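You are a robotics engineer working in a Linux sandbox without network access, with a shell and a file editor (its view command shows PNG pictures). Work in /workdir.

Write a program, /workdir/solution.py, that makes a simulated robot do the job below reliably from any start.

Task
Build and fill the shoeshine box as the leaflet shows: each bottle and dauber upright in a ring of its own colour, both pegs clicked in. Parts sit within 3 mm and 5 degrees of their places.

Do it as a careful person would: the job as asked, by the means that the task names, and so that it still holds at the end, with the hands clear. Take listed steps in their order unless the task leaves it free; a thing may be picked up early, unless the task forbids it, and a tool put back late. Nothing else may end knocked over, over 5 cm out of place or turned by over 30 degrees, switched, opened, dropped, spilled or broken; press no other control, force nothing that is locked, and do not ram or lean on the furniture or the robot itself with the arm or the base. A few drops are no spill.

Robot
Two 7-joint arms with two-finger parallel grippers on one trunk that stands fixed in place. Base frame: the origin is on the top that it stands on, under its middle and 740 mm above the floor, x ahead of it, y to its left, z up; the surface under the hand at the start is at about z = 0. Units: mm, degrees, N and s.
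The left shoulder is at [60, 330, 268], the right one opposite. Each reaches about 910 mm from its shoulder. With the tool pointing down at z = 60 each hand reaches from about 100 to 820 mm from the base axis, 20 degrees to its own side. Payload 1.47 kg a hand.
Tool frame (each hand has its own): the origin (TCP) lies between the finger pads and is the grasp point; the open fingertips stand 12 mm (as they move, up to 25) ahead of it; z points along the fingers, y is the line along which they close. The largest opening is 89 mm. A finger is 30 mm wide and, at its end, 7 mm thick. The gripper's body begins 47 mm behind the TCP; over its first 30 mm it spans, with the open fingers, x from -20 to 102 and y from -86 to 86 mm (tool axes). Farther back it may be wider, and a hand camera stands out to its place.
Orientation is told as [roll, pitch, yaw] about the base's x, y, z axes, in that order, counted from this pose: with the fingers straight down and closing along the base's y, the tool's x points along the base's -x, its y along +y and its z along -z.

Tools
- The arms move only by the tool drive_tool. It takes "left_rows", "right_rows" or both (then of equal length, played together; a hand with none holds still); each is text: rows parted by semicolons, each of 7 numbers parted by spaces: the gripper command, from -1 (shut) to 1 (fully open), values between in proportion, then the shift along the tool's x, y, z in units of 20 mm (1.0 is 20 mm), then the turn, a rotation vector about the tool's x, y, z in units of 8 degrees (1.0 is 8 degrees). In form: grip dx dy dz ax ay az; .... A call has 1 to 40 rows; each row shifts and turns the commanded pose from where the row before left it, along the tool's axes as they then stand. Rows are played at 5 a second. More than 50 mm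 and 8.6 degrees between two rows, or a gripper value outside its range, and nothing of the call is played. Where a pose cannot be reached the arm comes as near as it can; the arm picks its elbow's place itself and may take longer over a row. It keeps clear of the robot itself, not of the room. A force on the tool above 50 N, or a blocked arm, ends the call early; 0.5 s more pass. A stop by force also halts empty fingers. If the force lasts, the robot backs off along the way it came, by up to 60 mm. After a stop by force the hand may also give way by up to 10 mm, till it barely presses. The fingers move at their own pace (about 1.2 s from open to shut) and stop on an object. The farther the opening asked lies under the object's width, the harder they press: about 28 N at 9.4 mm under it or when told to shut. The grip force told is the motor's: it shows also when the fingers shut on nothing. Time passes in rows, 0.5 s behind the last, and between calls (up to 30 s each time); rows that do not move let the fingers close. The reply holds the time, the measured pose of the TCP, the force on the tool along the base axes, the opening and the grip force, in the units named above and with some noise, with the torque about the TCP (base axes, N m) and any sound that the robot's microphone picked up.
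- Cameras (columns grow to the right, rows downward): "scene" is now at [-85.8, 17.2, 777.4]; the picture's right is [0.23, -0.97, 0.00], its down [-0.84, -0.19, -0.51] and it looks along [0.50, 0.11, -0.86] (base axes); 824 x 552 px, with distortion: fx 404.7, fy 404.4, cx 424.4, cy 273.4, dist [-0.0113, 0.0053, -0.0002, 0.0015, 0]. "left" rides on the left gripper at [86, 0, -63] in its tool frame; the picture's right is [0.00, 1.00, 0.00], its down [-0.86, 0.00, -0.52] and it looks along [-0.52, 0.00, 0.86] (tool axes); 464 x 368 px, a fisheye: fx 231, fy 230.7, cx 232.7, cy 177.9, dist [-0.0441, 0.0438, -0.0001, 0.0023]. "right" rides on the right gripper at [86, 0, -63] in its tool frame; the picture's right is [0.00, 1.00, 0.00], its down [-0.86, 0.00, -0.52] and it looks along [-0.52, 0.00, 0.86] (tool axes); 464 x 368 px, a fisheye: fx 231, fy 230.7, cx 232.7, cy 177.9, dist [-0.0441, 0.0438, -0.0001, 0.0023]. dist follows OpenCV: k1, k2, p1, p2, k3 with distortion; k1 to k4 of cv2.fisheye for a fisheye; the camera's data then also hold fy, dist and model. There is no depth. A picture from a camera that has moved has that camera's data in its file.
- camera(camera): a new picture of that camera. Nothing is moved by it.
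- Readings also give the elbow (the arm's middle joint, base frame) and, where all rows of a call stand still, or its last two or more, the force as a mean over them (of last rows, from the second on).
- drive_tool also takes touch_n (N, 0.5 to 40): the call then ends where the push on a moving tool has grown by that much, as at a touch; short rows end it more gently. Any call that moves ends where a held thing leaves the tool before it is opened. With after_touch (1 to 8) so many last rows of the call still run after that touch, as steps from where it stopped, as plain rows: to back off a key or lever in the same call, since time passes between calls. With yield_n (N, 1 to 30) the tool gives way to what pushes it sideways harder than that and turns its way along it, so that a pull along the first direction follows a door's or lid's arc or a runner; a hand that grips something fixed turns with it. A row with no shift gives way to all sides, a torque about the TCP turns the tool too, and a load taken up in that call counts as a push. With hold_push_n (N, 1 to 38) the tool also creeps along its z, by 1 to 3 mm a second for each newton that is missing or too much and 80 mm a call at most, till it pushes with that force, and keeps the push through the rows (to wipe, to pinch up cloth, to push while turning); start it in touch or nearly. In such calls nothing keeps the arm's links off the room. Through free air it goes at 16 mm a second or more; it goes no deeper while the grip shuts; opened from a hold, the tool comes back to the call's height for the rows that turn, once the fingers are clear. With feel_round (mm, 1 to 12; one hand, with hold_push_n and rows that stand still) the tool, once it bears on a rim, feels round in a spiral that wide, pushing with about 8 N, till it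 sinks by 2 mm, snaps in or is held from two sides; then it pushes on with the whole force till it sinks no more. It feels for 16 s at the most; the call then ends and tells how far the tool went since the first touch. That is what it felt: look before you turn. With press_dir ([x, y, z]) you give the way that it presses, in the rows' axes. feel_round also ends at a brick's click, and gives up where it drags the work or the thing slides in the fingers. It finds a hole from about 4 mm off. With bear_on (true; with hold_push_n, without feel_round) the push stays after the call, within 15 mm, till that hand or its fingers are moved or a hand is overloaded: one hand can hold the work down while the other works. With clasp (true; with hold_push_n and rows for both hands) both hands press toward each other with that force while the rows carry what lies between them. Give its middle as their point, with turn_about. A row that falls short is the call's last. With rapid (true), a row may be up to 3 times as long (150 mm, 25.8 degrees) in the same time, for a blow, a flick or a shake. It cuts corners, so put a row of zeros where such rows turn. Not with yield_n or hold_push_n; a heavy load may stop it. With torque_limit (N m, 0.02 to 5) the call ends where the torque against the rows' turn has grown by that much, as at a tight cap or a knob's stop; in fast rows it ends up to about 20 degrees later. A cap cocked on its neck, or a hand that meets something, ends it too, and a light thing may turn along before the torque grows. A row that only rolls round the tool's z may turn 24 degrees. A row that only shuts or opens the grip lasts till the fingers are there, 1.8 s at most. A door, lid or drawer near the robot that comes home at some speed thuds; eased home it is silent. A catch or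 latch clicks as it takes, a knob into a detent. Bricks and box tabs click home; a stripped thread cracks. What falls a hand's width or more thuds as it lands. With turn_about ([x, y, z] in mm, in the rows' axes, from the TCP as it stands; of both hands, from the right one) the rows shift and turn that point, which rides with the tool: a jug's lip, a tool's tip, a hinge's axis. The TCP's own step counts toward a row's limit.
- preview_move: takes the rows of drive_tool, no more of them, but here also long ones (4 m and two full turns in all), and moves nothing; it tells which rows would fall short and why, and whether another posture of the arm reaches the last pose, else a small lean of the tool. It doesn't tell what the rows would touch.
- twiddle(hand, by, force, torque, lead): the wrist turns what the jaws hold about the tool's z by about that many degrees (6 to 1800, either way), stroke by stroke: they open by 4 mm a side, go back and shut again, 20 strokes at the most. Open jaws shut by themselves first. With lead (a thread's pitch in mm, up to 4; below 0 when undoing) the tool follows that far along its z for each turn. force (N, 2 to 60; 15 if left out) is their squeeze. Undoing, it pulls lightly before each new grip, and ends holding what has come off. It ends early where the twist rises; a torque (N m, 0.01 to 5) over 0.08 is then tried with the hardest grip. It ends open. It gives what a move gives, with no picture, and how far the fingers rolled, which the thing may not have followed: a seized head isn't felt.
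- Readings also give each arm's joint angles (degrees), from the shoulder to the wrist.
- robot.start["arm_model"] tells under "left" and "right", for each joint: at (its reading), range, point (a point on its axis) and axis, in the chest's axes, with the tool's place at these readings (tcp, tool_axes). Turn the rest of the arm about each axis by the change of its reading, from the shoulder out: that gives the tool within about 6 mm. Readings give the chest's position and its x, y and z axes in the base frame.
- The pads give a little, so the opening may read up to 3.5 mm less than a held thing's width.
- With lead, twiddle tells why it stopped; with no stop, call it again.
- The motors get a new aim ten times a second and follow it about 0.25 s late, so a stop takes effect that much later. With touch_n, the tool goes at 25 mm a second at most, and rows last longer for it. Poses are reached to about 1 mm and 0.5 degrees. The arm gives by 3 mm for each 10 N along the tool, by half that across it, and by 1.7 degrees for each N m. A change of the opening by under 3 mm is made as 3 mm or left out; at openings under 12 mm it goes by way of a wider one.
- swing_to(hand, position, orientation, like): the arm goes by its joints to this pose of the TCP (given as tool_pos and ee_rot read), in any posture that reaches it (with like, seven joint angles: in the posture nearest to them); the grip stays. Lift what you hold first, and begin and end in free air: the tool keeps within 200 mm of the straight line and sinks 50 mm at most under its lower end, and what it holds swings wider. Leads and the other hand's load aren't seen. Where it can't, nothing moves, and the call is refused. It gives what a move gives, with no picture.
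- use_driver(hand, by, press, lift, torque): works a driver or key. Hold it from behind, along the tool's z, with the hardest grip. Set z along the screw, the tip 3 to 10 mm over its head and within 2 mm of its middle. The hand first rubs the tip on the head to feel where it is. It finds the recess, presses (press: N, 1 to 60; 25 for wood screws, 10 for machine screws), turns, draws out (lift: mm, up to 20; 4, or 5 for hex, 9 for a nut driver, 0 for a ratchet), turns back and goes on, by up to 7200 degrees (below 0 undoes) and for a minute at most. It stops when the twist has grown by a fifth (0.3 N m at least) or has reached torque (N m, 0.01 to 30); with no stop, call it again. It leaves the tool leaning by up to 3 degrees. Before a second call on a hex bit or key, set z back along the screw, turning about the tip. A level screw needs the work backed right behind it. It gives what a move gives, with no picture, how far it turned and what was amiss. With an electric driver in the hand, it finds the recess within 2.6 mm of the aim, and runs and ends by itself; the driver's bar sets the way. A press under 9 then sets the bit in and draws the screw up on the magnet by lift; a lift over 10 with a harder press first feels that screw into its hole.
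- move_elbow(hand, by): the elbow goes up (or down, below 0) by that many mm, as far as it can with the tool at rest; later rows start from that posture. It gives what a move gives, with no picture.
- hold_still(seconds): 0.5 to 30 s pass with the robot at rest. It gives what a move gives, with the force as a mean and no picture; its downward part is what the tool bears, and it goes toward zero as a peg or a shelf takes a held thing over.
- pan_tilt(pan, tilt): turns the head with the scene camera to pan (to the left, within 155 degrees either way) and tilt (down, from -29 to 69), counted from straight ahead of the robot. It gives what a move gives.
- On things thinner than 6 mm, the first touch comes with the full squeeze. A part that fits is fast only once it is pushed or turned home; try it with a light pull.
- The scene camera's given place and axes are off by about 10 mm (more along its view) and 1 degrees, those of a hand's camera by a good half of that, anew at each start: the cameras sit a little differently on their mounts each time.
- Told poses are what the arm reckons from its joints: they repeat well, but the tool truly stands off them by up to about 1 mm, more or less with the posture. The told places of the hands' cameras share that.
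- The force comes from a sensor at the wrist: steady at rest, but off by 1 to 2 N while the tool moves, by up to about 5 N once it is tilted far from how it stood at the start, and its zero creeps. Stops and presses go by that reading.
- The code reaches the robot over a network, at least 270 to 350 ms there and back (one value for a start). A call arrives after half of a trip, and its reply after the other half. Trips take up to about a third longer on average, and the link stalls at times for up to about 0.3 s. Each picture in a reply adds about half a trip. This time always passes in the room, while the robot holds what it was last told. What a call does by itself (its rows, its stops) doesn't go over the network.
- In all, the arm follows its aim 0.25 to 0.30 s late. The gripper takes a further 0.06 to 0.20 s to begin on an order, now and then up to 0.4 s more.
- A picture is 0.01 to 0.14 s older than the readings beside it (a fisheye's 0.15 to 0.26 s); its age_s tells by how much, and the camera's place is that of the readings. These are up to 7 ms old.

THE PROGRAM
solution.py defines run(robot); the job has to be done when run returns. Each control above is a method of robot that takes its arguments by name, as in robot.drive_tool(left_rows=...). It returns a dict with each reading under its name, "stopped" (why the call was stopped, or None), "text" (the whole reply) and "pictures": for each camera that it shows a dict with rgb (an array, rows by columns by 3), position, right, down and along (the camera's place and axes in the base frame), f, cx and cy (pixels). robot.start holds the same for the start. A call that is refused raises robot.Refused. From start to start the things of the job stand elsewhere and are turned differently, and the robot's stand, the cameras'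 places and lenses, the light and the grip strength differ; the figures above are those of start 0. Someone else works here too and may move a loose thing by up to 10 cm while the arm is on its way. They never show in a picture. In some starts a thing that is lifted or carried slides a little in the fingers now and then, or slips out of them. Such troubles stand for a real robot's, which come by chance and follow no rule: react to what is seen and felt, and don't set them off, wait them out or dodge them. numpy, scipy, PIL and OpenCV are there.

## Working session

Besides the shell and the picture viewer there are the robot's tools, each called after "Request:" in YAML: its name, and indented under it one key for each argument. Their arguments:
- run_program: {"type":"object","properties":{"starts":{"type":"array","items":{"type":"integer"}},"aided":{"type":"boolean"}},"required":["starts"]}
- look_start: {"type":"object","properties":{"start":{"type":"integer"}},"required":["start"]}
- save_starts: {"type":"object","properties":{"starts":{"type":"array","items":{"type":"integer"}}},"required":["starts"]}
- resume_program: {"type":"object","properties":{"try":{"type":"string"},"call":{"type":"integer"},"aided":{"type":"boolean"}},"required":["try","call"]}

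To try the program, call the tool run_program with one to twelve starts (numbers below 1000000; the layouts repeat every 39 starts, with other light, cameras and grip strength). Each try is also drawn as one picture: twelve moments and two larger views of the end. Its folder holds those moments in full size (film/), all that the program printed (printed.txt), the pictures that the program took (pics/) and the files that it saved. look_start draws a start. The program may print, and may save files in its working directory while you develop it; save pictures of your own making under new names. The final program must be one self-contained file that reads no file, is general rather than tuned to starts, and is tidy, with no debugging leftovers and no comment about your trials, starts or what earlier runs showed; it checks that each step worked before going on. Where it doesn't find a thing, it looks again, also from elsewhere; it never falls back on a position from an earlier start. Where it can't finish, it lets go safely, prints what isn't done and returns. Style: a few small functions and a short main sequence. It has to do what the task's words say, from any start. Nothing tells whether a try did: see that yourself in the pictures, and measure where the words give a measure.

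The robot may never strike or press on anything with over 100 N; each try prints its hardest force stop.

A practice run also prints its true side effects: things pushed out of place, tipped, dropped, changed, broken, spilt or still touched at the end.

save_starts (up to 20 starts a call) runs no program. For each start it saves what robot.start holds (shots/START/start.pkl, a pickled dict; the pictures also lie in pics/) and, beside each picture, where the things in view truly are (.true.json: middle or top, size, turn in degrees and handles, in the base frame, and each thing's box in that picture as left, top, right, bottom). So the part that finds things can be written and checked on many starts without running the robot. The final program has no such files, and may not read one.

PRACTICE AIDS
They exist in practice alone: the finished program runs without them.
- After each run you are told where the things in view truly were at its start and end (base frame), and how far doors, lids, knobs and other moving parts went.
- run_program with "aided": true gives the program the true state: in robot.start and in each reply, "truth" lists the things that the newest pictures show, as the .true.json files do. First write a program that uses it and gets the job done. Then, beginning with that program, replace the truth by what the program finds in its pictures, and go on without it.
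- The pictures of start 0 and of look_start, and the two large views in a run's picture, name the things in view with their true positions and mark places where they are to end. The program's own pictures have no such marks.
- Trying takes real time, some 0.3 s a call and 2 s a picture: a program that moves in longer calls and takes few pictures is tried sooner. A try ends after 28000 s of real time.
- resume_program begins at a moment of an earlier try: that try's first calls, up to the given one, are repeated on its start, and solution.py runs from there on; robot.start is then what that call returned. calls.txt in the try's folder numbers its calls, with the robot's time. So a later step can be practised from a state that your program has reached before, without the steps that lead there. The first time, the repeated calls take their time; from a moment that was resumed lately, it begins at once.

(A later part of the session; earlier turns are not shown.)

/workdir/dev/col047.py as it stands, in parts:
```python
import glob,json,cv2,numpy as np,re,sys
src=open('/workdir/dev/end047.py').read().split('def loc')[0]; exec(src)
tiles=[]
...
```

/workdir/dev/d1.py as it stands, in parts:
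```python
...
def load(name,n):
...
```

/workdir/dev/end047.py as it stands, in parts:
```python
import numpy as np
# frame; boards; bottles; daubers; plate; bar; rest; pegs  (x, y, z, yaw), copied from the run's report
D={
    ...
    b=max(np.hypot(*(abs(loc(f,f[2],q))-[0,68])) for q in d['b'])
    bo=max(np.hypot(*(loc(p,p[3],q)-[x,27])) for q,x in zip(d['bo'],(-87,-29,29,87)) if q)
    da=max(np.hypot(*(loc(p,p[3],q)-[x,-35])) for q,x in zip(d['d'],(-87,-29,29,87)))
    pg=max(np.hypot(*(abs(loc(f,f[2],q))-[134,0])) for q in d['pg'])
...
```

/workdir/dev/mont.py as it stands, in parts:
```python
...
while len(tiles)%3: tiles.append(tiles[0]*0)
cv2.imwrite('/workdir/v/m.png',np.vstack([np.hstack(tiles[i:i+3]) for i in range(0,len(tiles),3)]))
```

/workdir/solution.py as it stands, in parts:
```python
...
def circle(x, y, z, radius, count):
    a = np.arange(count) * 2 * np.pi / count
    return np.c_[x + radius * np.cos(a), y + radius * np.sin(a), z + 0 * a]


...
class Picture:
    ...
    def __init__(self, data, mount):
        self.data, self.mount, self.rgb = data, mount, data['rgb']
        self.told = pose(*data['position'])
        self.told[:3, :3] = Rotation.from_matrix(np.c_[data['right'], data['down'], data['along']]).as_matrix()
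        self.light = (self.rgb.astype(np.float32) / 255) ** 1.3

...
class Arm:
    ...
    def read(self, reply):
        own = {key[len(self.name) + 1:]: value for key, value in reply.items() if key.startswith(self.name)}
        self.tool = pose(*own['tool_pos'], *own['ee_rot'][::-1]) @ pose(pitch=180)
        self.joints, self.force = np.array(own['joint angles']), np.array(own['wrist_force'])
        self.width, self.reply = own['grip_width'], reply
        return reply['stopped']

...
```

```bash
cd /workdir && python3 - <<'E'
s=open('dev/end047.py').read()
D='''D={
371:dict(f=(395,-191,180),b=[(396,-123,38,0),(395,-259,38,0)],bo=[(308,-165),(366,-164),(424,-166),(483,-164)],d=[None,(366,-227),(424,-226),(481,-226)],p=(395,-191,54,0),bar=(396,-191,146,-1),r=(396,-192,164,0),pg=[(261,-190),(529,-192)]),
372:dict(f=(264,-34,-78),b=[(330,-20,38,-78),(197,-47,38,-78)],bo=[(273,57),(284,-1),(295,-58),(307,-114)],d=[(211,45),(223,-12),(234,-71),(246,-127)],p=(263,-34,54,-78),bar=(263,-34,146,102),r=(262,-34,164,-78),pg=[(237,98),(290,-165)]),
373:dict(f=(386,-215,-46),b=[(337,-261,38,-46),(436,-168,38,-46)],bo=[(346,-135),(387,-177),(427,-218),(467,-260)],d=[(300,-177),(342,-220),(381,-262),(423,-303)],p=(387,-216,54,-46),bar=(387,-215,146,-46),r=(386,-216,164,-46),pg=[(479,-312),(294,-118)]),
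374:dict(f=(215,61,-77),b=[(281,76,38,-77),(149,47,38,-77)],bo=[(221,152),(234,96),(247,38),(260,-18)],d=[(161,140),(173,83),(185,27),(200,-30)],p=(214,62,54,-77),bar=(214,61,146,-77),r=(213,60,164,-78),pg=[(244,-69),(186,192)]),
375:dict(f=(341,-32,-89),b=[(409,-31,38,-89),(273,-33,38,91)],bo=[(367,56),(367,-2),(368,-61),(368,-117)],d=[(304,55),(304,-2),(306,-61),(306,-119)],p=(340,-31,54,-89),bar=(340,-32,146,91),r=(340,-32,164,-89),pg=[(343,-166),(339,102)]),
376:dict(f=(258,-139,178),b=[(260,-71,38,-2),(256,-206,38,-2)],bo=[(345,-168),(287,-166),(228,-164),(171,-163)],d=[(348,-106),(289,-105),(230,-102),(173,-100)],p=(259,-138,54,178),bar=(258,-139,146,178),r=(257,-138,164,178),pg=[(392,-143),(124,-134)]),
377:dict(f=(369,57,-28),b=[(401,117,38,-28),(338,-3,38,152)],bo=[(435,-8),(383,19),(331,46),(280,73)],d=[(464,47),(413,74),(361,101),None],p=(370,57,54,152),bar=(369,57,146,152),r=(370,58,164,153),pg=[(250,119),(488,-5)]),
378:dict(f=(165,-13,-91),b=[(233,-14,38,-91),(97,-12,38,89)],bo=[(193,74),(192,16),(191,-42),(191,-102)],d=[(130,75),(129,16),(130,-43),(128,-100)],p=(164,-14,54,-91),bar=(165,-13,146,-91),r=(164,-13,164,-90),pg=[(167,121),(163,-147)]),
379:dict(f=(341,-101,1),b=[(341,-169,38,-179),(339,-33,38,1)],bo=[(429,-127),(370,-127),(312,-129),(254,-129)],d=[(427,-64),(369,-66),(311,-66),(252,-66)],p=(340,-101,54,-179),bar=(341,-101,146,-179),r=(341,-99,164,-178),pg=[(475,-99),(207,-103)]),
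380:dict(f=(273,43,-84),b=[(340,50,38,96),(206,36,38,96)],bo=[(290,132),(296,74),(302,16),(309,-41)],d=[(227,126),(234,68),(241,9),(247,-48)],p=(272,43,54,-84),bar=(273,43,146,-84),r=(271,42,164,-84),pg=[(258,176),(288,-90)]),
}
'''
open('dev/end053.py','w').write('import numpy as np\n'+D+'def loc'+s.split('def loc')[1].replace("(-87,-29,29,87)))","(-87,-29,29,87)) if q)"))
E
python3 dev/end053.py
python3 - <<'E'
import glob,json,cv2,numpy as np
exec(open('/workdir/dev/end053.py').read().split('def loc')[0])
tiles=[]
for s,x in ((371,-87),(377,87)):
    px,py,_,yaw=D[s]['p'];a=np.radians(yaw)
    P=np.array([px+x*np.cos(a)+35*np.sin(a),py+x*np.sin(a)-35*np.cos(a),92.])
    fs=sorted(glob.glob(f'/workdir/runs/053_start{s}/pics/*.json'),key=lambda f:int(f.split('/')[-1].split('_')[0]))
    for f in [f for f in fs if 'scene' not in f][-15:]:
        j=json.load(open(f));im=cv2.imread(f[:-4]+'png');q=P-j['position']
        X,Y,Z=q@j['right'],q@j['down'],q@j['along'];r=np.hypot(X,Y);t=np.arctan2(r,Z);sc=t*np.polyval(np.r_[j['dist'][::-1],1],t*t)/r
        u,v=j['cx']+j['f']*X*sc,j['cy']+j['fy']*Y*sc
        c=cv2.resize(cv2.getRectSubPix(im,(100,100),(float(np.clip(u,0,463)),float(np.clip(v,0,367)))),None,fx=2.4,fy=2.4,interpolation=cv2.INTER_CUBIC)
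        cv2.circle(c,(120,120),34,(0,255,0),1);cv2.putText(c,f'{s} {f.split("/")[-1][:-5]}',(4,14),0,.5,(0,255,255),1);tiles.append(c)
    tiles.append(tiles[0]*0)
cv2.imwrite('/workdir/v/m.png',np.vstack([np.hstack(tiles[i:i+8]) for i in range(0,32,8)]))
E
cmp solution.py runs/053_start380/solution.py && echo same-as-tested
```

```text
371 board 1.0 bottle 2.0 dauber 1.0 plate 0.0 bar 1.0 rest 1.4 peg 1.0  max angle 1  rest-vs-plate 0
372 board 1.2 bottle 1.7 dauber 1.6 plate 1.0 bar 1.0 rest 2.0 peg 1.9  max angle 0  rest-vs-plate 0
373 board 1.2 bottle 1.0 dauber 1.6 plate 1.4 bar 1.0 rest 1.0 peg 1.2  max angle 0  rest-vs-plate 0
374 board 1.3 bottle 1.8 dauber 1.8 plate 1.4 bar 1.0 rest 2.2 peg 1.3  max angle 1  rest-vs-plate -1
375 board 0.2 bottle 1.6 dauber 0.8 plate 1.4 bar 1.0 rest 1.0 peg 0.3  max angle 0  rest-vs-plate 0
376 board 1.0 bottle 1.1 dauber 1.2 plate 1.4 bar 0.0 rest 1.4 peg 0.7  max angle 0  rest-vs-plate 0
377 board 0.9 bottle 1.1 dauber 1.0 plate 1.0 bar 0.0 rest 1.4 peg 1.1  max angle 1  rest-vs-plate 1
378 board 0.2 bottle 1.6 dauber 1.6 plate 1.4 bar 0.0 rest 1.0 peg 0.3  max angle 1  rest-vs-plate 1
379 board 1.2 bottle 1.6 dauber 1.6 plate 1.0 bar 0.0 rest 2.0 peg 0.3  max angle 1  rest-vs-plate 1
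380 board 0.6 bottle 1.1 dauber 1.7 plate 1.0 bar 0.0 rest 2.2 peg 1.0  max angle 0  rest-vs-plate 0
same-as-tested
```

View /workdir/v/m.png

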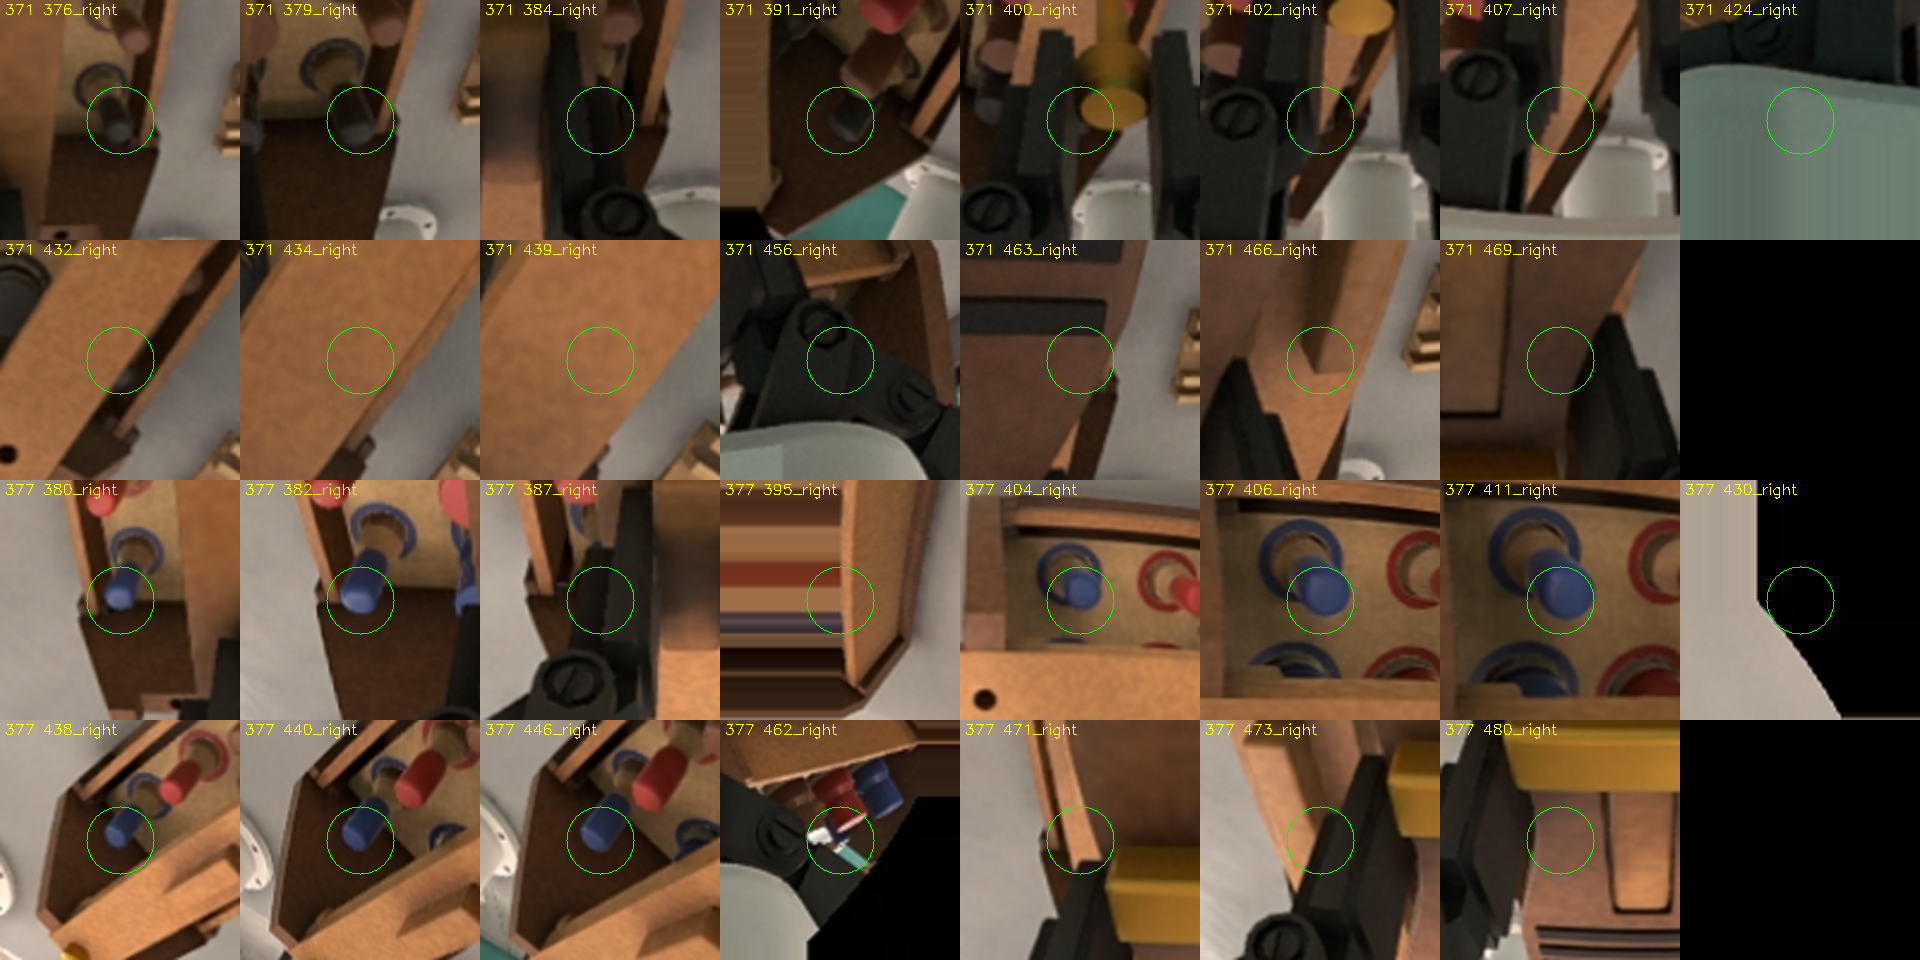

